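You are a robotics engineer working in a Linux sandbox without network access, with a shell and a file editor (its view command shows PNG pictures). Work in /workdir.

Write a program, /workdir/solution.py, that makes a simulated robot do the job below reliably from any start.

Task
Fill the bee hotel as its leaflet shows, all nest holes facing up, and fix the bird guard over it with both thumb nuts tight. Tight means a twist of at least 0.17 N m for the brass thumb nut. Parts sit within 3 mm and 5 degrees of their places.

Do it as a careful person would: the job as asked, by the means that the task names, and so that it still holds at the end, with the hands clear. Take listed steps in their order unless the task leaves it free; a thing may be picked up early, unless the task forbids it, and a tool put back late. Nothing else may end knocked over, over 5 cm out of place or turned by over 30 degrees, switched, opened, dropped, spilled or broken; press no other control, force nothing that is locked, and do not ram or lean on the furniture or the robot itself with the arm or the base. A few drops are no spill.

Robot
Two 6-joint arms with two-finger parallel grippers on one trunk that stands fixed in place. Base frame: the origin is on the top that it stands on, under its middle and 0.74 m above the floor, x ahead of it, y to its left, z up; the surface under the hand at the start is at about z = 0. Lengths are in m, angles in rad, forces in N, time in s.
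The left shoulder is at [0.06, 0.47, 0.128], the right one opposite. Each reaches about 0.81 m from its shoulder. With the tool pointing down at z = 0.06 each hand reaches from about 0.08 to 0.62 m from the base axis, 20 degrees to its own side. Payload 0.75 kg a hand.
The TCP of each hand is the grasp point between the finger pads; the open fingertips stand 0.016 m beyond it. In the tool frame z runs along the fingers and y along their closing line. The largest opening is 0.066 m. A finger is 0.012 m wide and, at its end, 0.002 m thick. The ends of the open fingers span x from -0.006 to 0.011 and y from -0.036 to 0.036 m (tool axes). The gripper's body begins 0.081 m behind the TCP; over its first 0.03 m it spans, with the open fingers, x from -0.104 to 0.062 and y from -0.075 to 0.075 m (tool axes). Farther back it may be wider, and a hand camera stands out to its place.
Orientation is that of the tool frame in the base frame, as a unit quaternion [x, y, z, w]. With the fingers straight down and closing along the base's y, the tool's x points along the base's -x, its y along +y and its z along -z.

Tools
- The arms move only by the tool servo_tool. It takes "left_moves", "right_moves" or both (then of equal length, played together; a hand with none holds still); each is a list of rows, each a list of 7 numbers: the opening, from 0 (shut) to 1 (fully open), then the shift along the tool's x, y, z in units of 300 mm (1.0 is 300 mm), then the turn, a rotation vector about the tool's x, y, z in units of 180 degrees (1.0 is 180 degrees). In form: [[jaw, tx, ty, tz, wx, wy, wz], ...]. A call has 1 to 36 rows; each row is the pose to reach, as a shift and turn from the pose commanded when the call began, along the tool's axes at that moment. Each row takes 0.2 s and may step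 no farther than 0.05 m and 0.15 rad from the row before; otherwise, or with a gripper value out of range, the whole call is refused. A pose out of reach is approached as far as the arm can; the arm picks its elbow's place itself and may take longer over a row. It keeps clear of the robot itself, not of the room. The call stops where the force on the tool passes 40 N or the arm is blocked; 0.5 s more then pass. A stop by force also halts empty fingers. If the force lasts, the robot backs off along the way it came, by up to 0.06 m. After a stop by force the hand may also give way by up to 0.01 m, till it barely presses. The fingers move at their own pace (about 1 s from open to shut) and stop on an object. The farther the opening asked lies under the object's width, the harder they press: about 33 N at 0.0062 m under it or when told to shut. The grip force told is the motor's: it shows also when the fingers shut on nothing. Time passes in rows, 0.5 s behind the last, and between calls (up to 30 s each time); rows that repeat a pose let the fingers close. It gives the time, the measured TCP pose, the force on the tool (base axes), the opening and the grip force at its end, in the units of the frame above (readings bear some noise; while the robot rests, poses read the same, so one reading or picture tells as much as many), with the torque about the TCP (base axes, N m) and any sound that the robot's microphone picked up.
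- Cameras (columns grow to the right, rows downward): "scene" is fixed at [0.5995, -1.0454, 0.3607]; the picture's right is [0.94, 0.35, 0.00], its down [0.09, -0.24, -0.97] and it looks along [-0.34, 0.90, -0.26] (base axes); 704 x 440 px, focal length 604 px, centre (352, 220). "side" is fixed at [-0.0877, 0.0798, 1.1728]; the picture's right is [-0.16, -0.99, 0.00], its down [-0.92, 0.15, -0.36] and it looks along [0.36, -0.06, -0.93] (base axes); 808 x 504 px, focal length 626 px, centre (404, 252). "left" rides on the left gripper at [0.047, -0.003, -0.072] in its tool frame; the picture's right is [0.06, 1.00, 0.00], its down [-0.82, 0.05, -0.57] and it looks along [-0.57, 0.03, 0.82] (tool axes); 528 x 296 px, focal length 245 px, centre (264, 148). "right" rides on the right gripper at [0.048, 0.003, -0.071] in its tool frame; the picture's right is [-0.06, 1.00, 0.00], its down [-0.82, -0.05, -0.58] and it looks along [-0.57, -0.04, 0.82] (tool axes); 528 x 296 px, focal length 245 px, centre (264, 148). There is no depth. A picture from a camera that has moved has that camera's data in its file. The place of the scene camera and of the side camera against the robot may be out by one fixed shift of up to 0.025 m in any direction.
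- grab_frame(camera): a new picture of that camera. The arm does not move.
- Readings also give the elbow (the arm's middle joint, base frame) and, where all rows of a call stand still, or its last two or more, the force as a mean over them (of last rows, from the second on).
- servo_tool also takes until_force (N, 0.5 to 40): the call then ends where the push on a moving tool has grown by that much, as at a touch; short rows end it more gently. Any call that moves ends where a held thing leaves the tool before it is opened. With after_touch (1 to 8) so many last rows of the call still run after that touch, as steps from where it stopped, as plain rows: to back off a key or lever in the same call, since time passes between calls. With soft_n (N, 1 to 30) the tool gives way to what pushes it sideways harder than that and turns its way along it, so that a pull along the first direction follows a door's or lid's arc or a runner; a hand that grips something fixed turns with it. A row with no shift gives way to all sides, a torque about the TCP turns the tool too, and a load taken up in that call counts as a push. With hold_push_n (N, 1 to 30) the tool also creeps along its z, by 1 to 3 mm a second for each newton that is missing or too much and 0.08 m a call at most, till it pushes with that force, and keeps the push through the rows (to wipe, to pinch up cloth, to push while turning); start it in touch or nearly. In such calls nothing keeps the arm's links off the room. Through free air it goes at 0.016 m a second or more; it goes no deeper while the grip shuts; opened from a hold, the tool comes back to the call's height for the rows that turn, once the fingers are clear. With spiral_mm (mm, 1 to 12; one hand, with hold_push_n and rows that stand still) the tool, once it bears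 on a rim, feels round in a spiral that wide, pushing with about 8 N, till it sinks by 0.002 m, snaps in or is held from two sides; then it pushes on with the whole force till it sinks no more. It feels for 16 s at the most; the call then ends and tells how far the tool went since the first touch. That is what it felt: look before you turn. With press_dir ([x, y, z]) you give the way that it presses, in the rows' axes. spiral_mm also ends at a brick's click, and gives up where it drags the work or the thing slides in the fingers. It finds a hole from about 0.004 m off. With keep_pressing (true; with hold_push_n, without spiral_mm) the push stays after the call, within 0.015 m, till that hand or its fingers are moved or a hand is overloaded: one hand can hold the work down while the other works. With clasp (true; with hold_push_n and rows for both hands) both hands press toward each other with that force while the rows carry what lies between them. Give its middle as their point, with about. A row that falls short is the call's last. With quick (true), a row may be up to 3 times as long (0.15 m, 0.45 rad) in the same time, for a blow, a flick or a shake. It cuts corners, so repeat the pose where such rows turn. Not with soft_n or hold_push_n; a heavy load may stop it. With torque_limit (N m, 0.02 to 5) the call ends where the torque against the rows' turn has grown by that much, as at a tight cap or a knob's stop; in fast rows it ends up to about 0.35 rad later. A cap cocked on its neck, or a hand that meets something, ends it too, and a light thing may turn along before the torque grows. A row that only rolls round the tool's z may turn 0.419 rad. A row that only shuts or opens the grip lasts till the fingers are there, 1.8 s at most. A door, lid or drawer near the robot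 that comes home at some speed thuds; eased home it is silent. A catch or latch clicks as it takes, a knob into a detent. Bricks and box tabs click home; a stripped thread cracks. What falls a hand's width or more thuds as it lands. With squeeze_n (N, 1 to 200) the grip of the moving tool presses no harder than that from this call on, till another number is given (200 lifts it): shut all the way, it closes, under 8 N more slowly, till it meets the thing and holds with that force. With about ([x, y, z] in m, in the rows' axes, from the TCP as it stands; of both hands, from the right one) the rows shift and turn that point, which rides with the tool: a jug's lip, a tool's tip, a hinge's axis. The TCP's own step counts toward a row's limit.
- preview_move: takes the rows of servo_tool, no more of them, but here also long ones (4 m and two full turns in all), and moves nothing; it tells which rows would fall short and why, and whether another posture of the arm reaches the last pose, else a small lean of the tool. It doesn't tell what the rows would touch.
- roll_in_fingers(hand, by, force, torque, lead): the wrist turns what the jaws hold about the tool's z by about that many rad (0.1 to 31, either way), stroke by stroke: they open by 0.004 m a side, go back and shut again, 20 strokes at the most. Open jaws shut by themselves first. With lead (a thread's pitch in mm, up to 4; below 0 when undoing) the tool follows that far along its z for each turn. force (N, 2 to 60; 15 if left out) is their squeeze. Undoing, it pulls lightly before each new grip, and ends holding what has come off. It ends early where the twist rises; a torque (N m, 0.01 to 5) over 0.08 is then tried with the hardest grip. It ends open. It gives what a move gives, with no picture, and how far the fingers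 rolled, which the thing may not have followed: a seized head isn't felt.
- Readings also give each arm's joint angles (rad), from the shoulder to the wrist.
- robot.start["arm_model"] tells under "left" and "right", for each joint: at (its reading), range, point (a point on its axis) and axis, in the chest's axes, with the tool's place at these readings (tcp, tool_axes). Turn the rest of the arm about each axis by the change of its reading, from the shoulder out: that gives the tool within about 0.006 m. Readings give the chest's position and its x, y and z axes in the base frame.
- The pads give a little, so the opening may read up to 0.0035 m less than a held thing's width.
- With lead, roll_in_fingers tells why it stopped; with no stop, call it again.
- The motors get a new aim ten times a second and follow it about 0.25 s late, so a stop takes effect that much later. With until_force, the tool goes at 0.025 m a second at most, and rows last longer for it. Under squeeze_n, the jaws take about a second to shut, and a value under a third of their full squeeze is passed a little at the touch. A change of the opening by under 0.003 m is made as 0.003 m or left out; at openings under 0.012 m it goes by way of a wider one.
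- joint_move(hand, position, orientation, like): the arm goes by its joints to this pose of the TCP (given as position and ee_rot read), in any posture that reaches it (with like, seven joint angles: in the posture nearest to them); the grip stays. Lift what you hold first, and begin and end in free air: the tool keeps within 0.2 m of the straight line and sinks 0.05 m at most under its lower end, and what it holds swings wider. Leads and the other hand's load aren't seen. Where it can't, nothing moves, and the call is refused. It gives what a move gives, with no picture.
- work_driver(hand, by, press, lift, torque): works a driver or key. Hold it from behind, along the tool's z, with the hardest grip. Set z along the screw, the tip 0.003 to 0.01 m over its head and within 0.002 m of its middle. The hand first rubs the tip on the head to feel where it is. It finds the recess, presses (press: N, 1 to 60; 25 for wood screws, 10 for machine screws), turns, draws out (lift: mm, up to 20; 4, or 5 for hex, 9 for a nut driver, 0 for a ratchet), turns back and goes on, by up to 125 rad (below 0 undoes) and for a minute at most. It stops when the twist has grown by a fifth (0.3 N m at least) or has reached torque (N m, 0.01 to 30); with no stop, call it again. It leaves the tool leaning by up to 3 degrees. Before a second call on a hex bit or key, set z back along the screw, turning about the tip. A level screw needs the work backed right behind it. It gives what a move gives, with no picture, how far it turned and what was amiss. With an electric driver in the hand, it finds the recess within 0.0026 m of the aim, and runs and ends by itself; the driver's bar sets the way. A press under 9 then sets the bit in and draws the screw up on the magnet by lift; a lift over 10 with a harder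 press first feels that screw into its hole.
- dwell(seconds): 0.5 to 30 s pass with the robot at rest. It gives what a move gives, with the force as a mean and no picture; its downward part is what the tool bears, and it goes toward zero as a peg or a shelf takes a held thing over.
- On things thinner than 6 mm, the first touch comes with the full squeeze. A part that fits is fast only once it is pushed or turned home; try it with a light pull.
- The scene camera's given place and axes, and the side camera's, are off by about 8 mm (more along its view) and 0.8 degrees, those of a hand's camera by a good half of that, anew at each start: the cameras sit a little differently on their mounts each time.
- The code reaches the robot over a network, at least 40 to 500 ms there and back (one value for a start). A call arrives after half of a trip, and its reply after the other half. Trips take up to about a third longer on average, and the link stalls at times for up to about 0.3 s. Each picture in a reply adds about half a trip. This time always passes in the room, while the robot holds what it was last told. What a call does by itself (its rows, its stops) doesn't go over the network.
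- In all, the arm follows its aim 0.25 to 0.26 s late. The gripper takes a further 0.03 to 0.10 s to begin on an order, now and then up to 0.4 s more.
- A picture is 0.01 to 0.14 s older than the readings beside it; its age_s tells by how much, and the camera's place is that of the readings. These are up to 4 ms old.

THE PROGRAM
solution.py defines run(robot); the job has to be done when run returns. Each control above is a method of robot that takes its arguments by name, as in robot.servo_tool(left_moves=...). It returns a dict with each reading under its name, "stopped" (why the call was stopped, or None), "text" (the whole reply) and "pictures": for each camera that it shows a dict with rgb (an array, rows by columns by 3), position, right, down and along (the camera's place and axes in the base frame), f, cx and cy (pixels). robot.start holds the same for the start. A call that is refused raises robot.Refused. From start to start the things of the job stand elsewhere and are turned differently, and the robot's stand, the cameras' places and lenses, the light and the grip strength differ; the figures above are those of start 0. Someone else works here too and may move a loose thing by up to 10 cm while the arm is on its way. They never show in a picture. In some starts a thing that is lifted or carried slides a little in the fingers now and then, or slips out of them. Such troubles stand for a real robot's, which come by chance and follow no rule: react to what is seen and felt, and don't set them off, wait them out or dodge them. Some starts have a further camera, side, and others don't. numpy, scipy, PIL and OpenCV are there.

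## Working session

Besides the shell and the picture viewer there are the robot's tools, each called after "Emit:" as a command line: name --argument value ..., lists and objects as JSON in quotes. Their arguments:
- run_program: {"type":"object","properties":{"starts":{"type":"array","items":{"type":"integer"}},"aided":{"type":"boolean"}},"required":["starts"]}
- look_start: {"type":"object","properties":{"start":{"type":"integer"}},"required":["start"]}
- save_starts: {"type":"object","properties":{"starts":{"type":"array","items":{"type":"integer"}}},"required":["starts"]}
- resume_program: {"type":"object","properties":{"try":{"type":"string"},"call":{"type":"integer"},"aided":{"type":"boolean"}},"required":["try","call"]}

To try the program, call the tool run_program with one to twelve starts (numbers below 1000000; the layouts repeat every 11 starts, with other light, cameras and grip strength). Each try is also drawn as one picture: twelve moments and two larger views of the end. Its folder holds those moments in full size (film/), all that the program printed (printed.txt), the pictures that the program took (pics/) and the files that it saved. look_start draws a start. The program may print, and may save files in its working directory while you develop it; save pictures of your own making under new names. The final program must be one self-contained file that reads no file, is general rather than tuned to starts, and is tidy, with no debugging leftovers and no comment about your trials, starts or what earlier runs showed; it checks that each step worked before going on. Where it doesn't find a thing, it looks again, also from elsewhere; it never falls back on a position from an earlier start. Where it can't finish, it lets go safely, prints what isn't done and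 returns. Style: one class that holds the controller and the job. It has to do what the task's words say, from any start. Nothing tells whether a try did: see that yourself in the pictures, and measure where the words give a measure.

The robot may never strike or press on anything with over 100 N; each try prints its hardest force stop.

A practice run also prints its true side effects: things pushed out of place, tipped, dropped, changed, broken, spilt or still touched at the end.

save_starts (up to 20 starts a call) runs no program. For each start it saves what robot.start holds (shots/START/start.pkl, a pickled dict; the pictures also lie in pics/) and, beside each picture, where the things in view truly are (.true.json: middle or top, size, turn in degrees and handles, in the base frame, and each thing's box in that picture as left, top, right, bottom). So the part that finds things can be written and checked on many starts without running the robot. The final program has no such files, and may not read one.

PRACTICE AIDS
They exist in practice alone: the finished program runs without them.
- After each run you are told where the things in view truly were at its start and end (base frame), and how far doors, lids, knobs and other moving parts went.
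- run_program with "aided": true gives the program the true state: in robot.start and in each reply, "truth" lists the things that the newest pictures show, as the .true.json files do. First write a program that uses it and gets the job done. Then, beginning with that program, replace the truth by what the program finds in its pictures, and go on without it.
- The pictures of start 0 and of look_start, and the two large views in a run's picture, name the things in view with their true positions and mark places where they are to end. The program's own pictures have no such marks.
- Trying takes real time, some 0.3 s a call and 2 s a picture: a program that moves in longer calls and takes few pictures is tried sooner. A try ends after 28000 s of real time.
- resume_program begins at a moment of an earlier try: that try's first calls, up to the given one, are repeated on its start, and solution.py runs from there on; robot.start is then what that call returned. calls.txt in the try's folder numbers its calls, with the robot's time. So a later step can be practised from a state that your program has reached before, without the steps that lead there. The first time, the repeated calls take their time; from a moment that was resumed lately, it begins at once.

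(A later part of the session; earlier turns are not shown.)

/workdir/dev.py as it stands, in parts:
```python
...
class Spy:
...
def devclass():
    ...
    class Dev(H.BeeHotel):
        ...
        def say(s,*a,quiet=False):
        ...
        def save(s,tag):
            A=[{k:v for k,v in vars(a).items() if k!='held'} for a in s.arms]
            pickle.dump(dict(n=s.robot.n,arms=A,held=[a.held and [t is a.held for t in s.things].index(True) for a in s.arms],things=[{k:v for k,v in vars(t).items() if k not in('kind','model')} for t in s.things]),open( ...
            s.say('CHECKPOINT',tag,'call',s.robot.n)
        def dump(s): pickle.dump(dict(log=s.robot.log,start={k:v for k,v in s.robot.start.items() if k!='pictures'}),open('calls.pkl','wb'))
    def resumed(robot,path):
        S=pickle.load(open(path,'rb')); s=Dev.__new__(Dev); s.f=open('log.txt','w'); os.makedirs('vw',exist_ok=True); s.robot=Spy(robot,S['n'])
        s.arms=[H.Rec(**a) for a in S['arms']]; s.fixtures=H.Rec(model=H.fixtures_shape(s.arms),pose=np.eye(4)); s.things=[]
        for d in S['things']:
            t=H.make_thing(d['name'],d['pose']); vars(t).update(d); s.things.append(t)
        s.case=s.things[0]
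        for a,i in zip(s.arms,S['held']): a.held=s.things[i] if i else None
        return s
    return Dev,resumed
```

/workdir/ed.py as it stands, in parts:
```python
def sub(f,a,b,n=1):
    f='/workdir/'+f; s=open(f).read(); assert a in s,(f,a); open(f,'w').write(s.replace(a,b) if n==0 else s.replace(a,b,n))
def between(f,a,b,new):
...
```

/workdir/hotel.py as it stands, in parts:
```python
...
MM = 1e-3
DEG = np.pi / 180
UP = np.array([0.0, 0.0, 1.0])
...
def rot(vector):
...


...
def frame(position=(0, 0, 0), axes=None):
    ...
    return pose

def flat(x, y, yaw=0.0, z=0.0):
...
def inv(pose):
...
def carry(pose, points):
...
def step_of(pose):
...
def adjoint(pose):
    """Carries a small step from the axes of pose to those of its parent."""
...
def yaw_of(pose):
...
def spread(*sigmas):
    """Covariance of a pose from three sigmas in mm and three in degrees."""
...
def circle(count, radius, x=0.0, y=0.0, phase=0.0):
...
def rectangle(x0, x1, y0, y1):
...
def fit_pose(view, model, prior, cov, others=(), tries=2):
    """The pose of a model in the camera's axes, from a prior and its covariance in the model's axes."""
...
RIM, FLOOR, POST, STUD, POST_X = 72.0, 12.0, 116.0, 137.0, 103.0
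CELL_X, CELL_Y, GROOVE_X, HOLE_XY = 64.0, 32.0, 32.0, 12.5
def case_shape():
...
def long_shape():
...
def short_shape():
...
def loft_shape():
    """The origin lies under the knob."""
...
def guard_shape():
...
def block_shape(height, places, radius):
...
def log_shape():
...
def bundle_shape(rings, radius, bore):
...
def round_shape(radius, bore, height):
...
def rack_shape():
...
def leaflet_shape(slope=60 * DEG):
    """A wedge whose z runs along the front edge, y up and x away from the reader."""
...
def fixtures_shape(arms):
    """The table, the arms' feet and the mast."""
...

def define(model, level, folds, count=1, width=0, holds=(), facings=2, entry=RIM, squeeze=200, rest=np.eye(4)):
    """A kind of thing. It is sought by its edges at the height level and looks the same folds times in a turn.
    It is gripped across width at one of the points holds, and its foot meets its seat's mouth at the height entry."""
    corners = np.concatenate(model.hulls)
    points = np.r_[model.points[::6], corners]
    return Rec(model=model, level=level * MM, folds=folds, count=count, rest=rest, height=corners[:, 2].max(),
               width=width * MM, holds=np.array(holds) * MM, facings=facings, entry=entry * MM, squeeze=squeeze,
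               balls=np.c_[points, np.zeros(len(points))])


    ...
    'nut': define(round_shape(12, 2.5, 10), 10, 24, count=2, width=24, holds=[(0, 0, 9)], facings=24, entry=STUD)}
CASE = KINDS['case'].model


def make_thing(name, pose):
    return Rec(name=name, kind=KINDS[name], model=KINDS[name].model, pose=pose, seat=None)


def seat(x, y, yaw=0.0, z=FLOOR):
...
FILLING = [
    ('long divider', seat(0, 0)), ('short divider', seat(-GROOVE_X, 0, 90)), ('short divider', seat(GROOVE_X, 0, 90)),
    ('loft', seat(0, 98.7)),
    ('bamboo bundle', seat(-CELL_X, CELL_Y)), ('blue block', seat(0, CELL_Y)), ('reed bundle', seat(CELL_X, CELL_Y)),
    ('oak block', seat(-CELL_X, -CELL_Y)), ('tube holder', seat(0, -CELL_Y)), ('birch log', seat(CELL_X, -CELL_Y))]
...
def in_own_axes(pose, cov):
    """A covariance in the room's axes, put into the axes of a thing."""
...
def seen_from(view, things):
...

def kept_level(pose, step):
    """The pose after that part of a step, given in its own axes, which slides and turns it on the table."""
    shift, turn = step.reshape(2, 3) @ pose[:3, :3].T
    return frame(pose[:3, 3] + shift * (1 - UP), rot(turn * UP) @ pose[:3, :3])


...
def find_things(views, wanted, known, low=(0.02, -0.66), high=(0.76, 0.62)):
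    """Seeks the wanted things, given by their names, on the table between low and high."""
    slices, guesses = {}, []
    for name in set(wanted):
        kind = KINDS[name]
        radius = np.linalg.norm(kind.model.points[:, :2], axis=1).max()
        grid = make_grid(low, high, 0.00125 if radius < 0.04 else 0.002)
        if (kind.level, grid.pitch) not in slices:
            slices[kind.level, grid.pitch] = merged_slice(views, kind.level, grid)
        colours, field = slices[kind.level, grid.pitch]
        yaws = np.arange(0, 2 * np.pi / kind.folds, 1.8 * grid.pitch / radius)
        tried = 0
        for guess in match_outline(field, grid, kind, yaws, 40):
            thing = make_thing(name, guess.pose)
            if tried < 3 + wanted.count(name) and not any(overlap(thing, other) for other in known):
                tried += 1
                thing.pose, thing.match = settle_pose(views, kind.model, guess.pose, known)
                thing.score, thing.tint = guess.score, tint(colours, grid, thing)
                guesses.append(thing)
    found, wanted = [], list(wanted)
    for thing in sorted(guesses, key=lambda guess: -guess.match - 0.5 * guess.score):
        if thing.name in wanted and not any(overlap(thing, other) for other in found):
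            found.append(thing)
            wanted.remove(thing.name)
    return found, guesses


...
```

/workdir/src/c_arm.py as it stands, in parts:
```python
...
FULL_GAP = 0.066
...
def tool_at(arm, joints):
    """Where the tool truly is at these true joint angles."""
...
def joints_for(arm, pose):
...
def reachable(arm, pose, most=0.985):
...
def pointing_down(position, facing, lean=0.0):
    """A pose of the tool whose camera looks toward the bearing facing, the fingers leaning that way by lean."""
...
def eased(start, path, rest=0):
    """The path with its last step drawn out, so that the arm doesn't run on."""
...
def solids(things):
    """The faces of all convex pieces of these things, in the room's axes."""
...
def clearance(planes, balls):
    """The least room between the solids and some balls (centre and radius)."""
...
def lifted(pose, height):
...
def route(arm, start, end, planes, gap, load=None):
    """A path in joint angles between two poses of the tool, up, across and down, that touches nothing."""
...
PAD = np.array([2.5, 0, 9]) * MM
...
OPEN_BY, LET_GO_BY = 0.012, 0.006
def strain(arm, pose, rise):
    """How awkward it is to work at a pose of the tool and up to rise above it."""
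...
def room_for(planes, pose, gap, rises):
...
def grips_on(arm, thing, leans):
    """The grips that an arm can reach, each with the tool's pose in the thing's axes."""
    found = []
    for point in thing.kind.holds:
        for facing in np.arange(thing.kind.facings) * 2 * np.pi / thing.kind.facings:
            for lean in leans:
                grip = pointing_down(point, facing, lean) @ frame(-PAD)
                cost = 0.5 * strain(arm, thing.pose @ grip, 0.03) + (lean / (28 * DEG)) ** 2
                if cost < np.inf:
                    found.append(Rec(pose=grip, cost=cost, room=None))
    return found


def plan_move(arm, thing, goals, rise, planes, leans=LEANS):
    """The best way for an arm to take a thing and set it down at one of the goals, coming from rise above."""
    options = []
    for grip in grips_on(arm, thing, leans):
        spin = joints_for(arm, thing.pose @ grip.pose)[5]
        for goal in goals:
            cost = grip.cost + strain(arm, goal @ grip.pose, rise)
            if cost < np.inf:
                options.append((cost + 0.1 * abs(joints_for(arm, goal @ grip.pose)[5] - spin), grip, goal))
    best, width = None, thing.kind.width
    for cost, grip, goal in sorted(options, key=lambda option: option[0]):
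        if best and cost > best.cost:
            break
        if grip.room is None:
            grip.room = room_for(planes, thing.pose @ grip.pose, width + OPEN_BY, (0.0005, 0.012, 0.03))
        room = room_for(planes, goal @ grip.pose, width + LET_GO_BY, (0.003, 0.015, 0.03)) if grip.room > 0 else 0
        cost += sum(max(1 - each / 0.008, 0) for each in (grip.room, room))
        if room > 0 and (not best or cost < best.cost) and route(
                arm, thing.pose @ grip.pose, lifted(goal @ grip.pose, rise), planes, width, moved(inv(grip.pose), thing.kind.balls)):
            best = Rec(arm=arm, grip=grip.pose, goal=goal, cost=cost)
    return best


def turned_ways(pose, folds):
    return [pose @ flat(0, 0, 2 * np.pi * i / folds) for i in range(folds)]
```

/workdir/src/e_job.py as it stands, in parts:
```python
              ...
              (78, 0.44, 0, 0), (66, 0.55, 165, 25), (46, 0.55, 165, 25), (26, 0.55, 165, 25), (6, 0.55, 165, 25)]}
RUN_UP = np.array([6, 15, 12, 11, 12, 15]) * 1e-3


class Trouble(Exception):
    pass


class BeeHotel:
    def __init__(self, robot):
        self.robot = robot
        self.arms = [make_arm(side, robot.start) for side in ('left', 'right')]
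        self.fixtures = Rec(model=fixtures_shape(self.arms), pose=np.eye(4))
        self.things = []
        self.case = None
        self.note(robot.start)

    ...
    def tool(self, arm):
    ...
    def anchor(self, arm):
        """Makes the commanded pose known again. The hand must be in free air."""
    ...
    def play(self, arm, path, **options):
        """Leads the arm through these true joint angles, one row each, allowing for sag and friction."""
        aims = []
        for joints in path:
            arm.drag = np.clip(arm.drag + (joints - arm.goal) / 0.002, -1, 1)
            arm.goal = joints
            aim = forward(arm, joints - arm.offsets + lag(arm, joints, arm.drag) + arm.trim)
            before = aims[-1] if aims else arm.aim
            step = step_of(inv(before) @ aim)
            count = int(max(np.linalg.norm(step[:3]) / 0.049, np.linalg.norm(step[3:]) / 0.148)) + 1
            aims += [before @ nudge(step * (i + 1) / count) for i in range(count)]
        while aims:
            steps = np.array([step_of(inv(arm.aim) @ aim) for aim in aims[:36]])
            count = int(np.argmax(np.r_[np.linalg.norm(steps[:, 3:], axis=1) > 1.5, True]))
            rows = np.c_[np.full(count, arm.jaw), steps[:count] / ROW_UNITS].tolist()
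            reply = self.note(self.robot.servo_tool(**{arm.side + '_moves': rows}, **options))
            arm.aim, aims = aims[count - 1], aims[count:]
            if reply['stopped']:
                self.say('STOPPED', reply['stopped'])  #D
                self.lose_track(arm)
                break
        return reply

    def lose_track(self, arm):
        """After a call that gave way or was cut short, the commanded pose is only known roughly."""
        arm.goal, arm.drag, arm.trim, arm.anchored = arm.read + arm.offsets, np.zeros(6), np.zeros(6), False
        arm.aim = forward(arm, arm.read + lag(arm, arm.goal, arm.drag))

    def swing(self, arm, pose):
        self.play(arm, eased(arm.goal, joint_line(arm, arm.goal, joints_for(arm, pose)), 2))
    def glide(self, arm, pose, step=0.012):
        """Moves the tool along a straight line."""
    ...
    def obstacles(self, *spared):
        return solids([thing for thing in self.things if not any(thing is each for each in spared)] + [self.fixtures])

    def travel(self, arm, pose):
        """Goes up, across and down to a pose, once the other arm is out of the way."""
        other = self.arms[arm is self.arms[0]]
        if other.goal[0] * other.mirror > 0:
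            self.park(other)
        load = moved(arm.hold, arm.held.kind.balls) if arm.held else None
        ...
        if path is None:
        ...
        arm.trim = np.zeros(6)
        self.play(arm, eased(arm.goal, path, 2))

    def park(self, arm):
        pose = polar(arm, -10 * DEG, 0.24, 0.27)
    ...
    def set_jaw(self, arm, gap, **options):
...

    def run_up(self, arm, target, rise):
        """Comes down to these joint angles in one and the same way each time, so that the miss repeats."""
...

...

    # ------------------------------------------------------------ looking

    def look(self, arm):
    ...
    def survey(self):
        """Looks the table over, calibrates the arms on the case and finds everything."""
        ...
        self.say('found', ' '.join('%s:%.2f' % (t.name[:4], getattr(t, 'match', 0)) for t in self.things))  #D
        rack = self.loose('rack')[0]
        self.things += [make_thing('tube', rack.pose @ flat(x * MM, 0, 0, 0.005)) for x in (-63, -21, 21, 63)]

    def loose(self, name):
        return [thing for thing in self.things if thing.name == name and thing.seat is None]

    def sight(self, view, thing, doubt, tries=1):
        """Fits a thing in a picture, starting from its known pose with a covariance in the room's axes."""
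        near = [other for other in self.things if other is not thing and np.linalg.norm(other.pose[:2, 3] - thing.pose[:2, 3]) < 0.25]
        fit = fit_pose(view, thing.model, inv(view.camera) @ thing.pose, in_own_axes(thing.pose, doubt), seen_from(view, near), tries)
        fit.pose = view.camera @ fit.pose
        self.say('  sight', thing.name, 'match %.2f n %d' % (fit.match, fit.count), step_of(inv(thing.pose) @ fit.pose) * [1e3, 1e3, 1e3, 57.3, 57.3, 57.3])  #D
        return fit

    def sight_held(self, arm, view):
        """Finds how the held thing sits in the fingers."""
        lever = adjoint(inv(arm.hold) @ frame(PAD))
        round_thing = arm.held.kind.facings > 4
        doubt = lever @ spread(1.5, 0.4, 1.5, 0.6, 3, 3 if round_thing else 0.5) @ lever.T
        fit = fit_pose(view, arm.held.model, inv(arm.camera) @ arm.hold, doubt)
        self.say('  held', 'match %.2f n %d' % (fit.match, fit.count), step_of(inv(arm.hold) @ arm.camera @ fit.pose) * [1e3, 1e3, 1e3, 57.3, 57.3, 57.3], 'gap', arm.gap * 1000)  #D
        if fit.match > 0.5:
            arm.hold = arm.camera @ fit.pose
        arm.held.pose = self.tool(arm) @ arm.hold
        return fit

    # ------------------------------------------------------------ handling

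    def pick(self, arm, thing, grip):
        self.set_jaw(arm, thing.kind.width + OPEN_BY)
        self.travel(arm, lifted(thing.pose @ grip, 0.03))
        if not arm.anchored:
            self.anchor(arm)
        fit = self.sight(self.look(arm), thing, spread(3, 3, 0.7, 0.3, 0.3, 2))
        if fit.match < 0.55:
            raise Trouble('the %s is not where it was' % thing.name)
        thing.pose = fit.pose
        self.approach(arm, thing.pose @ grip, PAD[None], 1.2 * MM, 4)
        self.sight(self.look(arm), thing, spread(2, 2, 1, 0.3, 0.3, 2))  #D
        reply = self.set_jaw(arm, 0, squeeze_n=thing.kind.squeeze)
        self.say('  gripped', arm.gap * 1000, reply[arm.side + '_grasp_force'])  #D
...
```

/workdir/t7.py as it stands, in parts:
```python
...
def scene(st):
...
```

```bash
cd /workdir && cp -r src old/src_009 && cat > /tmp/e1.py <<'EOF'
import sys; sys.path.insert(0,'/workdir')
from ed import *
between('src/b_parts.py','def define(model','CASE = KINDS','''def define(model, level, folds, count=1, rest=np.eye(4)):
    """A kind of thing. It is sought by its edges at the height level, and looks the same folds times in a turn."""
    corners = np.concatenate(model.hulls)
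    points = np.r_[model.points[::6], corners]
    return Rec(model=model, level=level * MM, folds=folds, count=count, rest=rest, height=corners[:, 2].max(),
               radius=np.linalg.norm(corners[:, :2], axis=1).max(), balls=np.c_[points, np.zeros(len(points))])


def part(model, level, folds, width, holds, foot, slack, count=1, facings=2, entry=RIM, drop=0, squeeze=200):
    """A kind of part. It is gripped across width at one of the points holds, the first being the best.
    Its foot meets the mouth of its seat at the height entry, with slack to each side, and it may slide the last drop."""
    kind = define(model, level, folds, count)
    vars(kind).update(width=width * MM, holds=np.array(holds) * MM, foot=np.c_[foot, np.zeros(len(foot))] * MM,
                      slack=slack * MM, facings=facings, entry=entry * MM, drop=drop * MM, squeeze=squeeze)
    return kind


def filling(model, height, folds, width):
    square = folds == 4
    return part(model, height, folds, width, [(0, 0, height - 15)], rectangle(-24, 24, -24, 24) if square else [(0, 0)],
                1, facings=4 if square else 24, drop=9)


KINDS = {
    'case': define(case_shape(), RIM, 1),
    'leaflet': define(leaflet_shape(), 0.6, 1, rest=frame(axes=rot((np.pi / 2, 0, 0)))),
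    'rack': define(rack_shape(), 22, 2),
    'long divider': part(long_shape(), 60, 2, 14, [(0, 0, 38), (0, 0, 48)], rectangle(-93.5, 93.5, -7, 7), 0.5),
    'short divider': part(short_shape(), 60, 2, 14, [(x, 0, z) for z in (38, 48) for x in (-22, 22)],
                          rectangle(-61.5, 61.5, -7, 7), 0.5, count=2),
    'loft': part(loft_shape(), 55, 1, 16, [(0, 0, 66)], [(-106, -21.8), (106, -21.8), (0, 39.5)], 1.2, facings=24, entry=94.7),
    'guard': part(guard_shape(), 6, 2, 15, [(0, 0, 15)], [(-POST_X, 0), (POST_X, 0)], 0.6, entry=STUD),
    'tube holder': filling(block_shape(76, (-HOLE_XY, HOLE_XY), 6.2), 76, 4, 48),
    'oak block': filling(block_shape(80, (-15, 0, 15), 3.4), 80, 4, 48),
    'blue block': filling(block_shape(80, (-16.5, -5.5, 5.5, 16.5), 1.7), 80, 4, 48),
    'birch log': filling(log_shape(), 80, 6, 48),
    'bamboo bundle': filling(bundle_shape([(6, 15.55)], 7.9, 4.5), 80, 6, 47),
    'reed bundle': filling(bundle_shape([(6, 9.4), (12, 18.7)], 4.8, 2.6), 80, 6, 47),
    'tube': part(round_shape(6, 3.4, 84), 84, 24, 12, [(0, 0, 73)], [(0, 0)], 0.5, count=4, facings=24, entry=FLOOR + 76,
                 drop=12, squeeze=8),
    'nut': part(round_shape(12, 2.5, 10), 10, 24, 24, [(0, 0, 9)], [(0, 0)], 0.6, count=2, facings=24, entry=STUD)}
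''')
sub('src/b_parts.py',"pose=pose, seat=None)","pose=pose, host=None, seat=None, done=False)")
sub('src/b_parts.py',"def make_thing(name, pose):\n",'def make_thing(name, pose):\n    """A thing that sits in another has that for its host, and its seat in the host\'s axes."""\n')
sub('src/c_arm.py',"(lean / (28 * DEG)) ** 2\n","(lean / (28 * DEG)) ** 2 + (point[2] - thing.kind.holds[0, 2]) / 0.01\n")
sub('src/c_arm.py',"room = room_for(planes, goal @ grip.pose, width + LET_GO_BY, (0.003, 0.015, 0.03)) if grip.room > 0 else 0",
 "room = room_for(planes, lifted(goal @ grip.pose, thing.kind.drop), width + LET_GO_BY, (0.001, 0.015, 0.03)) if grip.room > 0 else 0")
sub('src/c_arm.py',"best = Rec(arm=arm, grip=grip.pose, goal=goal, cost=cost)","best = Rec(arm=arm, thing=thing, grip=grip.pose, goal=goal, cost=cost)")
between('src/c_arm.py','def turned_ways',None,'''def turned_ways(pose, folds):
    return [pose @ flat(0, 0, 2 * np.pi * i / folds) for i in range(folds)]


def cheapest(plans):
    return min((plan for plan in plans if plan), key=lambda plan: plan.cost, default=None)


def free_spots(arms, kind, planes):
    """Places on the table with room for a kind of thing and for a hand, those that both arms reach easily first."""
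    ring = np.array([(x, y, z, 0.02) for z in (0.0215, 0.06) for share in (0, 0.5, 1)
                     for x, y in circle(16, share * (kind.radius + 0.012))])
    spots = []
    for x in np.arange(0.1, 0.62, 0.025):
        for y in np.arange(-0.5, 0.51, 0.025):
            room = clearance(planes[:-1], ring + [x, y, 0, 0])
            if room > 0:
                away = [np.hypot(x - arm.shoulder[0], y - arm.shoulder[1]) for arm in arms]
                spots.append((max(max(away), 0.5) - 2 * room, x, y))
    apart = []
    for _, x, y in sorted(spots):
        if all(np.hypot(x - a, y - b) > 0.06 for a, b in apart):
            apart.append((x, y))
    return apart


def plan_stage(arms, thing, goals, rise, planes):
    """A move to a free place on the table from which the thing goes on to one of the goals more easily."""
    kind, plans = thing.kind, []
    for x, y in free_spots(arms, kind, planes)[:12]:
        for yaw in np.linspace(0, 2 * np.pi / kind.folds, max(1, 8 // kind.folds) if kind.facings < 24 else 1, endpoint=False):
            staged = make_thing(thing.name, flat(x, y, yaw))
            onward = cheapest(plan_move(arm, staged, goals, rise, planes) for arm in arms)
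            ways = turned_ways(staged.pose, 12 if kind.facings == 24 else kind.folds)
            plan = onward and cheapest(plan_move(arm, thing, ways, 0.03, planes) for arm in arms)
            if plan:
                plan.cost = 0.5 * plan.cost + onward.cost
                plans.append(plan)
        if len(plans) > 3:
            break
    return cheapest(plans)


def lookouts(arm, point, distance, spin=0.0):
    """Poses from which the hand's camera sees a point past the fingers, the easiest first."""
    found = []
    for facing in np.arange(0, 360, 20) * DEG:
        for lean in np.array([0, 12, 24, 36, 48, -12, -24]) * DEG:
            pose = pointing_down(point, facing, lean) @ frame((0.26 * distance - 0.047, 0, 0.072 - 0.97 * distance))
            pose = lifted(pose, max(0.16 - pose[2, 3], 0))
            cost = strain(arm, pose, 0.01)
            if cost < np.inf:
                found.append((cost + (lean / (20 * DEG)) ** 2 + 0.5 * abs(joints_for(arm, pose)[5] - spin), pose))
    return sorted(found, key=lambda each: each[0])
''')
sub('src/c_arm.py','room = clearance(planes[:-1], ring + [x, y, 0, 0])','room = clearance(raised, ring + [x, y, 0, 0])')
sub('src/c_arm.py','    spots = []\n    for x in np.arange(0.1','    spots, raised = [], planes[planes[:, 0, 3] != 0]\n    for x in np.arange(0.1')
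sub('src/d_find.py',"radius = np.linalg.norm(kind.model.points[:, :2], axis=1).max()\n        ","")
sub('src/d_find.py',"0.00125 if radius <","0.00125 if kind.radius <")
sub('src/d_find.py',"grid.pitch / radius)","grid.pitch / kind.radius)")
sub('src/d_find.py',"def kept_level(","""def levelled(pose, height=0.0):
    return flat(pose[0, 3], pose[1, 3], yaw_of(pose), height)


def kept_level(""")

between('src/e_job.py','RUN_UP =','class BeeHotel','''RUN_UP = np.array([6, 15, 12, 11, 12, 15]) * 1e-3
# Where a part is tried, in units of its slack, when it doesn't go in at once.
SEARCH = [(0, 0)] * 3 + circle(6, 0.9) + [(0, 0)] + circle(8, 1.8, phase=0.4)


''')
sub('src/e_job.py','Trouble(','RuntimeError(',0)
between('src/e_job.py',"            if reply['stopped']:","    def lose_track","""            if reply['stopped']:
                self.say('STOPPED', reply['stopped'])  #D
                self.lose_track(arm)
            if arm.held and arm.gap < arm.held.kind.width - 7 * MM:
                thing, arm.held = arm.held, None
                thing.pose, thing.lost = self.tool(arm) @ arm.hold, True
                raise RuntimeError('the %s slipped out of the fingers' % thing.name)
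            if reply['stopped']:
                break
        return reply

""")
sub('src/b_parts.py',"done=False)","done=False, lost=False)")
sub('src/e_job.py',"""        self.play(arm, eased(arm.goal, path, 2))

    def park""","""        stopped = self.play(arm, eased(arm.goal, path, 2))['stopped']
        if stopped:
            raise RuntimeError('the %s arm was stopped: %s' % (arm.side, stopped))
        if not arm.anchored:
            self.anchor(arm)

    def park""")
sub('src/e_job.py',"if not any(thing is each for each in spared)]","if not thing.lost and not any(thing is each for each in spared)]")
between('src/e_job.py',"    def run_up","    # ------------------------------------------------------------ looking",'''    def run_up(self, arm, target):
        """Comes down to these joint angles in one and the same way each time, so that the miss repeats."""
        way = joints_for(arm, lifted(tool_at(arm, target), 0.011)) - target
        way = np.maximum(np.abs(way), RUN_UP) * np.where(np.abs(way) > RUN_UP / 2, np.sign(way), [1, -1, 1, -1, 1, 1])
        self.play(arm, [target + way * share for share in (1, 1, 0.8, 0.6, 0.4, 0.2, 0, 0)])
        return target - arm.read - arm.offsets

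    def approach(self, arm, pose, points, tolerance, tries):
        """Repeats the run-up, trimming the command, until these points of the tool stand right."""
        target = joints_for(arm, pose)
        fresh = not arm.trim.any()
        if fresh:
            arm.trim = joints_for(arm, lifted(pose, 3 * MM)) - target
        for attempt in range(tries):
            error = self.run_up(arm, target)
            miss = carry(self.tool(arm), points) - carry(pose, points)
            self.say('  run-up', 'err', error * 1000, 'miss', miss.mean(0) * 1000, np.abs(miss[:, :2]).max() * 1000, quiet=True)  #D
            if np.linalg.norm(miss[:, :2], axis=1).max() < tolerance * (1 + attempt / 10) and abs(miss[:, 2].mean()) < 1.8 * MM:
                break
            arm.trim = arm.trim + error * max(1 / (attempt + 3 - 1.7 * fresh), 0.2) * (attempt < tries - 1)
        self.say('  approached', attempt + 1, miss.mean(0) * 1000, np.abs(miss[:, :2]).max() * 1000)  #D

    def dip(self, arm, depth):
        """Lowers the tool by the shoulder alone, so that the other joints stay where friction holds them."""
        turn = np.eye(6)[1] * depth / np.linalg.norm(self.tool(arm)[:2, 3] - arm.shoulder[:2])
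        self.play(arm, [arm.goal + turn * share for share in (0.5, 1, 1)])

''')
between('src/e_job.py',"        rack = self.loose('rack')[0]",None,'''        rack = self.loose('rack')[0]
        for x in (-63, -21, 21, 63):
            self.things.append(make_thing('tube', rack.pose))
            self.put(self.things[-1], rack, seat(x, 0, 0, 5))

    def loose(self, name):
        return [thing for thing in self.things if thing.name == name and not thing.done]

    def put(self, thing, host, seat):
        thing.host, thing.seat = host, seat
        self.shift(thing, host.pose @ seat)

    def shift(self, thing, pose):
        """Notes a new pose for a thing and for all that sits in it."""
        thing.pose = pose
        for other in self.things:
            if other.host is thing:
                self.shift(other, pose @ other.seat)

    def around(self, view, thing):
        return seen_from(view, [other for other in self.things if other is not thing and not other.lost
                                and np.linalg.norm(other.pose[:2, 3] - thing.pose[:2, 3]) < 0.25])

    def sight(self, view, thing, doubt, tries=1, pose=None):
        """Fits a thing in a picture, starting from its known pose with a covariance in the room's axes."""
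        pose = thing.pose if pose is None else pose
        fit = fit_pose(view, thing.model, inv(view.camera) @ pose, in_own_axes(pose, doubt), self.around(view, thing), tries)
        fit.pose = view.camera @ fit.pose
        self.say('  sight', thing.name, 'match %.2f n %d' % (fit.match, fit.count), step_of(inv(pose) @ fit.pose) * [1e3, 1e3, 1e3, 57.3, 57.3, 57.3])  #D
        return fit

    def sight_held(self, arm, view):
        """Finds how the held thing sits in the fingers, where it may have slid or swung."""
        thing = arm.held
        thing.pose = self.tool(arm) @ arm.hold
        lever = adjoint(inv(arm.hold) @ frame(PAD))
        others, spin = self.around(view, thing), 2 if thing.kind.facings > 4 else 0.5
        near, far = (fit_pose(view, thing.model, inv(arm.camera) @ arm.hold, lever @ doubt @ lever.T, others, tries)
                     for doubt, tries in ((spread(1, 0.4, 1, 0.6, 3, spin), 1), (spread(3.5, 0.4, 7, 0.6, 7, spin), 4)))
        fit = far if far.match > near.match + 0.03 else near
        self.say('  held', 'match %.2f/%.2f n %d' % (near.match, far.match, fit.count), step_of(inv(arm.hold) @ arm.camera @ fit.pose) * [1e3, 1e3, 1e3, 57.3, 57.3, 57.3], 'gap', arm.gap * 1000)  #D
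        if fit.match > 0.45:
            arm.hold = arm.camera @ fit.pose
        thing.pose = self.tool(arm) @ arm.hold
        return fit

    def sight_host(self, view, host):
        """Finds the case, or what sits in it, afresh."""
        case = self.sight(view, self.case, spread(2, 2, 1, 0.3, 0.3, 0.7), pose=levelled(self.case.pose))
        if case.count > 60 and case.match < 0.45:
            self.case.lost = True
            raise RuntimeError('the case is not where it was')
        if case.count > 60:
            self.shift(self.case, case.pose)
        if host is not self.case:
            fit = self.sight(view, host, spread(0.8, 0.8, 0.6, 0.4, 0.4, 1.2))
            if fit.match > 0.5:
                self.put(host, self.case, inv(self.case.pose) @ fit.pose)

    def look_at(self, point, distance, arms=None, spin=0.0):
        """Takes a picture of a point from above, with the arm for which that is easiest."""
        options = [(cost, arm, pose) for arm in arms or self.arms for cost, pose in lookouts(arm, point, distance, spin)[:6]]
        for _, arm, pose in sorted(options, key=lambda option: option[0]):
            if route(arm, tool_at(arm, arm.goal), pose, self.obstacles(), arm.gap):
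                self.travel(arm, pose)
                return self.look(arm)
        return None

    def seek(self, thing):
        """Looks for a lost thing, farther and farther from where it was."""
        centre, views = thing.pose[:2, 3], []
        known = [other for other in self.things if not other.lost and not (other.host and (other.host.lost or other.host.host and other.host.host.lost))]
        for reach, count in ((0.07, 4), (0.18, 6), (0.32, 10)):
            for x, y in circle(count, reach, *centre):
                view = self.look_at((np.clip(x, 0.1, 0.7), np.clip(y, -0.6, 0.6), 0.03), 0.31)
                views += [view] * bool(view)
            found = find_things(views, [thing.name], known, centre - reach - thing.kind.radius - 0.08, centre + reach + thing.kind.radius + 0.08)[0]
            self.say('SEEK', thing.name, [(round(t.match, 2), round(float(t.score), 2), t.pose[:2, 3] - centre) for t in found])  #D
            if found and found[0].match > 0.6:
                thing.host, thing.lost = None, False
                return self.shift(thing, found[0].pose)
        raise RuntimeError('the %s is nowhere to be seen' % thing.name)

    def confirm(self, plan):
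        """Looks at a thing and its neighbours from above before the hand comes down among them."""
        arm, thing = plan.arm, plan.thing
        arm.anchored = False
        self.set_jaw(arm, FULL_GAP)
        view = self.look_at(carry(thing.pose, UP * thing.kind.level / 2), 0.23, [arm], joints_for(arm, thing.pose @ plan.grip)[5])
        if view is None:
            return
        for other in self.things:
            if not other.host and other.name != 'leaflet' and np.linalg.norm(other.pose[:2, 3] - thing.pose[:2, 3]) < 0.13 + other.kind.radius:
                fit = self.sight(view, other, spread(2.5, 2.5, 0.7, 0.3, 0.3, 2))
                shown = fit.count > 0.35 * len(other.model.points) ** 0.8 or other is thing
                other.lost = shown and fit.match < 0.42
                if shown and fit.match > 0.6:
                    self.shift(other, levelled(fit.pose))
        if any(other.lost for other in self.things):
            raise RuntimeError('something has been moved')

    # ------------------------------------------------------------ handling

    def pick(self, plan):
        arm, thing, grip = plan.arm, plan.thing, plan.grip
        self.set_jaw(arm, thing.kind.width + OPEN_BY)
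        self.travel(arm, lifted(thing.pose @ grip, thing.kind.height - carry(grip, PAD)[2] + 0.022))
        fit = self.sight(self.look(arm), thing, spread(2.5, 2.5, 0.7, 0.4, 0.4, 2))
        if fit.match < 0.42:
            thing.lost = True
            raise RuntimeError('the %s is not where it was' % thing.name)
        thing.pose = fit.pose
        self.glide(arm, lifted(thing.pose @ grip, 0.012))
        self.approach(arm, thing.pose @ grip, PAD[None], 1.1 * MM, 6)
        reply = self.set_jaw(arm, 0, squeeze_n=thing.kind.squeeze)
        self.say('  gripped', arm.gap * 1000, reply[arm.side + '_grasp_force'])  #D
        if abs(arm.gap - thing.kind.width) > 6 * MM:
            self.open_and_rise(arm, thing.kind.width + OPEN_BY)
            raise RuntimeError('the grip on the %s failed' % thing.name)
        hold = inv(self.tool(arm)) @ thing.pose
        hold[1, 3] -= carry(hold, carry(grip, PAD))[1]
        arm.held, arm.hold, thing.origin, thing.host = thing, hold, thing.pose, None
        self.glide(arm, lifted(tool_at(arm, arm.goal), 0.025))
        self.sight_held(arm, self.look(arm))

    def open_and_rise(self, arm, gap):
        arm.held = None
        self.set_jaw(arm, gap)
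        self.glide(arm, lifted(tool_at(arm, arm.goal), 0.035))

    def set_down(self, arm, pose):
        """Stands the held thing on the table."""
        thing = arm.held
        self.travel(arm, lifted(pose, 0.02) @ inv(arm.hold))
        self.sight_held(arm, self.look(arm))
        self.approach(arm, lifted(pose, 3 * MM) @ inv(arm.hold), carry(arm.hold, thing.kind.foot), 2 * MM, 3)
        self.glide(arm, lifted(pose, -2 * MM) @ inv(arm.hold), 0.003)
        thing.pose = levelled(self.tool(arm) @ arm.hold)
        self.open_and_rise(arm, thing.kind.width + OPEN_BY)

    def height_over(self, arm, target):
        """How far the highest corner of the held thing's foot is above a pose."""
        return carry(inv(target) @ self.tool(arm) @ arm.hold, arm.held.kind.foot)[:, 2].max()

    def lower(self, arm, target, start):
        """Lets the held thing down from start above its seat, as far as the fingers have room. Tells if it got there."""
        kind, goal, planes = arm.held.kind, target @ inv(arm.hold), self.obstacles(arm.held)
        end = next((rise for rise in np.arange(-1.5, 20) * MM if room_for(planes, goal, kind.width + LET_GO_BY, [rise]) > 0.7 * MM), None)
        if end is None:
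            raise RuntimeError('there is no room for the fingers')
        for height in np.linspace(start, end, int((start - end) / 0.009) + 2)[1:]:
            reply = self.glide(arm, lifted(goal, height), 0.004)
            self.say('  down', round(height * 1000), (step_of(inv(target) @ self.tool(arm) @ arm.hold) - height * np.r_[UP, 0, 0, 0]) * [1e3, 1e3, 1e3, 57.3, 57.3, 57.3], reply[arm.side + '_wrist_force'], quiet=True)  #D
            if (inv(goal) @ self.tool(arm))[:3, 3] @ goal[2, :3] > height + 5.5 * MM:
                self.say('  BLOCKED at', height * 1000)  #D
                return False
        self.sight_held(arm, self.look(arm))
        self.say('  bottom', end * 1000, self.height_over(arm, target) * 1000)  #D
        return self.height_over(arm, target) < max(end, 0) + 4 * MM

    def hover(self, arm, host, seat):
        """Brings the held thing over its seat, and finds both afresh."""
        thing = arm.held
        for height in (max(each, thing.kind.entry + 0.012) for each in (0.148, 0.12, 0.1)):
            pose = lifted(host.pose @ seat, height - (host.pose @ seat)[2, 3]) @ inv(arm.hold)
            if reachable(arm, pose):
                break
        self.travel(arm, pose)
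        self.size_up(arm, host)

    def size_up(self, arm, host):
        view = self.look(arm)
        self.sight_held(arm, view)
        self.sight_host(view, host)

    def line_up(self, arm, target, shift):
        """Stands the held thing just over the mouth of its seat. Gives the mouth's height over the seat."""
        kind = arm.held.kind
        entry = kind.entry + self.case.pose[2, 3] - target[2, 3]
        goal = frame(np.r_[shift, 0] * kind.slack) @ target @ inv(arm.hold)
        if not reachable(arm, lifted(goal, entry + 0.012), 0.998):
            raise RuntimeError('the %s has swung too far in the fingers' % arm.held.name)
        self.approach(arm, lifted(goal, entry + 2 * MM), carry(arm.hold, kind.foot), 0.75 * kind.slack, 14)
        return entry

    def insert(self, arm, host, seat):
        """Tries the held thing in its seat until it goes in, and lets go of it there."""
        thing = arm.held
        self.hover(arm, host, seat)
        over = thing.kind.entry + 0.012 - (host.pose @ seat)[2, 3]
        for shift in SEARCH:
            self.glide(arm, lifted(host.pose @ seat, over) @ inv(arm.hold))
            self.size_up(arm, host)
            target = host.pose @ seat
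            entry = self.line_up(arm, target, shift)
            self.dip(arm, 0.007)
            self.sight_held(arm, self.look(arm))
            height = self.height_over(arm, target)
            self.say('  dipped', (height - entry) * 1000, step_of(inv(target) @ thing.pose)[[0, 1, 3, 4, 5]] * [1e3, 1e3, 57.3, 57.3, 57.3])  #D
            if height < entry - 2.2 * MM and self.lower(arm, target, height):
                break
            self.glide(arm, lifted(tool_at(arm, arm.goal), over - (inv(target) @ tool_at(arm, arm.goal) @ arm.hold)[2, 3]), 0.006)
        else:
            raise RuntimeError("the %s doesn't go in" % thing.name)
        self.open_and_rise(arm, thing.kind.width + LET_GO_BY)
        self.put(thing, host, seat)
        view = self.look(arm)
        self.sight_host(view, host)
        fit = self.sight(view, thing, spread(1, 1, 4, 1, 1, 2), 3)
        thing.done = True

    def choose(self, name, goals):
        """The best move for one thing of this name: to one of the goals, or else to a place on the way there."""
        things, kind = self.loose(name), KINDS[name]
        rise = max(kind.entry + 0.012, 0.1) - goals[0][2, 3]
        plan = cheapest(plan_move(arm, thing, goals, rise, self.obstacles(thing)) for thing in things for arm in self.arms)
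        if not plan or (plan.cost > 4 and name != 'tube'):
            stage = cheapest(plan_stage(self.arms, thing, goals, rise, self.obstacles(thing)) for thing in things)
            if stage and (not plan or stage.cost + 2 < plan.cost):
                plan = stage
        if not plan:
            raise RuntimeError('no arm can bring the %s to its place' % name)
        self.say('STEP', name, plan.arm.side, 'lean %.0f cost %.1f' % (np.arccos(min(1, -plan.grip[2, 2])) / DEG, plan.cost), 'goal', plan.goal[:3, 3])  #D
        return plan

    def fit_in(self, name, host, seat):
        """Takes one thing of this name to its seat."""
        for attempt in range(8):
            try:
                for thing in self.things:
                    if thing.lost:
                        self.seek(thing)
                plan = self.choose(name, turned_ways(host.pose @ seat, KINDS[name].folds))
                turned = inv(host.pose) @ plan.goal
                self.confirm(plan)
                self.pick(plan)
                if plan.goal[2, 3] < 0.005:
                    self.set_down(plan.arm, plan.goal)
                else:
                    return self.insert(plan.arm, host, turned)
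            except RuntimeError as trouble:
                self.say('TROUBLE', trouble)  #D
                for arm in self.arms:
                    if arm.held:
                        self.set_down(arm, levelled(arm.held.origin))
        raise RuntimeError('the %s is not in its place' % name)
''')
sub('dev.py',"things=[{k:v for k,v in vars(t).items() if k not in('kind','model')} for t in s.things])","things=[dict({k:v for k,v in vars(t).items() if k not in('kind','model')},host=t.host and [u is t.host for u in s.things].index(True)+1) for t in s.things])")
sub('dev.py',"        s.case=s.things[0]\n","        s.case=s.things[0]\n        for t in s.things: t.host=t.host and s.things[t.host-1]\n")
EOF
python /tmp/e1.py && ./build.sh && cat > solution.py <<'EOF'
import sys,traceback
sys.path.insert(0,'/workdir')
from hotel import *
from dev import *
def run(robot):
    Dev,resumed=devclass(); B=Dev(robot)
    try:
        B.survey()
        for i,(name,S) in enumerate(FILLING):
            B.save(i); B.fit_in(name,B.case,S)
        holder=[t for t in B.things if t.name=='tube holder'][0]
        for i,(x,y) in enumerate(rectangle(-HOLE_XY,HOLE_XY,-HOLE_XY,HOLE_XY)):
            B.save(10+i); B.fit_in('tube',holder,seat(x,y,0,6))
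        B.save(14); B.fit_in('guard',B.case,seat(0,0,0,POST))
        B.save(15)
        for t in B.loose('nut'):
            for sp in(-1.5,0,1.5): B.look_at(t.pose[:3,3],0.2,None,sp)
        B.save(16)
    except Exception: B.say(traceback.format_exc()); print(traceback.format_exc()[-400:])
    B.dump()
EOF
cat > t11.py <<'EOF'
from t7 import *
for st in map(int,sys.argv[1:]):
    arms,T=scene(st); case=T[0]; fix=Rec(model=fixtures_shape(arms),pose=np.eye(4)); s=''; t0=time.time()
    steps=FILLING+[('tube',seat(i*12.5,-32+j*12.5,0,18)) for i in(-1,1) for j in(-1,1)]+[('guard',seat(0,0,0,POST))]+[('nut',seat(i*103,0,0,124)) for i in(-1,1)]
    for name,S in steps:
        t=[t for t in T if t.name==name and t.seat is None][0]; P=solids([u for u in T if u is not t]+[fix]); G=case.pose@S
        rise=max(t.kind.entry+0.012,0.1)-S[2,3]; s+=' '+name[:4]+':'; W=turned_ways(G,t.kind.folds)
        p=cheapest(plan_move(a,t,W,rise,P) for a in arms)
        if p: s+='%s%.0f(%.1f)'%(p.arm.side[0].upper(),np.arccos(min(1,-p.grip[2,2]))/DEG,p.cost)
        if not p or p.cost>4:
            t1=time.time(); p=plan_stage(arms,t,W,rise,P); s+='[%s %.0fs]'%(p and '%s %.1f %s'%(p.arm.side[0],p.cost,p.goal[:2,3].round(2)),time.time()-t1)
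        t.pose=G; t.seat=S
    print(st,'%.0fs'%(time.time()-t0),s,flush=True)
EOF
(python t11.py 0 1 2 3 4 5 > /tmp/o1 2>&1 &  python t11.py 6 7 8 9 10 > /tmp/o2 2>&1; wait); cat /tmp/o1 /tmp/o2
```

```text
0 17s  long:L10(0.4) shor:R20(0.8) shor:R10(0.5) loft:L28(1.4) bamb:R20(1.1) blue:R10(0.8) reed:R0(0.0) oak :R20(1.0) tube:R10(0.8) birc:L35(2.3) tube:R10(0.1) tube:R10(0.3) tube:R0(0.1) tube:R10(0.5) guar:L10(0.7) nut:R20(3.1) nut:R0(1.1)
1 11s  long:L0(0.1) shor:R28(3.6) shor:R20(2.5) loft:L0(0.1) bamb:R35(2.4) blue:L28(1.8) reed:R28(1.6) oak :[r 0.6 [ 0.15 -0.02] 1s] tube:[r 0.6 [ 0.15 -0.02] 1s] birc:L10(0.6) tube:L28(1.6) tube:L20(1.0) tube:L10(0.5) tube:L10(0.6) guar:L0(0.1) nut:L0(1.3) nut:R28(3.4)
2 39s  long:L0(0.0) shor:[r 0.7 [ 0.12 -0.12] 1s] shor:R50(6.3)[r 0.8 [ 0.12 -0.12] 2s] loft:L10(0.4) bamb:L20(1.2) blue:L0(0.0) reed:R28(1.7) oak :R50(4.3)[r 0.5 [ 0.15 -0.02] 1s] tube:R28(2.8) birc:R20(1.5) tube:R35(2.2) tube:R35(2.8) tube:L28(1.6) tube:L20(1.3) guar:L0(0.0) nut:[r 1.7 [0.15 0.  ] 27s] nut:L0(1.7)
3 13s  long:L0(0.1) shor:L28(2.6) shor:[r 0.5 [ 0.15 -0.02] 1s] loft:L10(0.4) bamb:R50(4.3)[r 0.0 [0.15 0.  ] 4s] blue:R35(2.7) reed:R20(1.4) oak :R42(3.7) tube:R28(2.6) birc:R20(1.3) tube:R28(2.0) tube:L35(2.5) tube:R28(1.5) tube:L20(1.2) guar:L0(0.1) nut:L10(1.7) nut:R20(2.0)
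4 9s  long:L0(0.3) shor:R20(1.3) shor:R20(1.1) loft:L0(0.2) bamb:L10(0.4) blue:L42(3.1) reed:R35(3.0) oak :R10(0.6) tube:R20(1.4) birc:R28(1.5) tube:R10(0.6) tube:R20(0.8) tube:R20(0.9) tube:R20(1.3) guar:L10(0.3) nut:R20(2.0) nut:L28(2.8)
5 13s  long:L0(0.2) shor:R20(0.5) shor:R10(0.6) loft:L0(0.2) bamb:L0(0.2) blue:R10(1.0) reed:R20(1.2) oak :R0(0.1) tube:R10(0.8) birc:R35(2.6) tube:R0(0.0) tube:R10(0.1) tube:R0(0.1) tube:R10(0.6) guar:L0(0.3) nut:R0(1.1) nut:L10(2.1)
6 24s  long:L0(0.1) shor:R28(3.8) shor:R20(1.4) loft:L20(0.8) bamb:L20(1.3) blue:R28(2.0) reed:R20(1.1) oak :[r 0.2 [0.12 0.03] 1s] tube:[r 1.4 [0.12 0.03] 1s] birc:L35(2.7) tube:R42(3.0) tube:R35(2.3) tube:L35(2.4) tube:L28(1.7) guar:L0(0.1) nut:R50(5.5)[r 2.4 [ 0.18 -0.07] 18s] nut:R20(2.2)
7 36s  long:L0(0.1) shor:R35(3.5) shor:R20(1.6) loft:L10(0.5) bamb:L0(0.2) blue:R28(2.1) reed:R10(0.8) oak :R35(2.4) tube:R20(1.7) birc:R0(0.5) tube:R20(0.9) tube:R20(1.5) tube:R20(0.7) tube:R20(1.3) guar:L0(0.1) nut:R50(5.3)[r 1.7 [0.15 0.  ] 26s] nut:R0(1.3)
8 11s  long:L10(0.2) shor:R20(2.1) shor:R10(0.6) loft:L20(1.4) bamb:R28(1.7) blue:R20(0.8) reed:R10(0.3) oak :R28(1.6) tube:R28(2.1) birc:R0(0.0) tube:R10(0.4) tube:R20(0.7) tube:R10(0.2) tube:R10(0.7) guar:L10(0.4) nut:L28(2.9) nut:R0(1.1)
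9 37s  long:L0(0.1) shor:R28(3.4) shor:R20(2.3) loft:L10(0.6) bamb:R35(2.1) blue:R35(2.4) reed:R20(1.3) oak :[r 0.0 [ 0.12 -0.02] 1s] tube:[r 0.6 [ 0.12 -0.02] 1s] birc:R28(2.3) tube:R42(3.1) tube:R35(2.4) tube:R35(2.9) tube:L28(1.8) guar:L0(0.1) nut:L50(5.5)[r 2.1 [ 0.18 -0.07] 30s] nut:R20(2.4)
10 8s  long:L10(1.1) shor:R10(0.7) shor:R20(1.8) loft:L10(0.8) bamb:R0(0.2) blue:R20(0.8) reed:R28(1.4) oak :R10(0.9) tube:R20(2.2) birc:L28(1.9) tube:R20(1.2) tube:R20(0.9) tube:R28(1.7) tube:R28(1.6) guar:L20(1.1) nut:R0(1.2) nut:R35(3.9)
```

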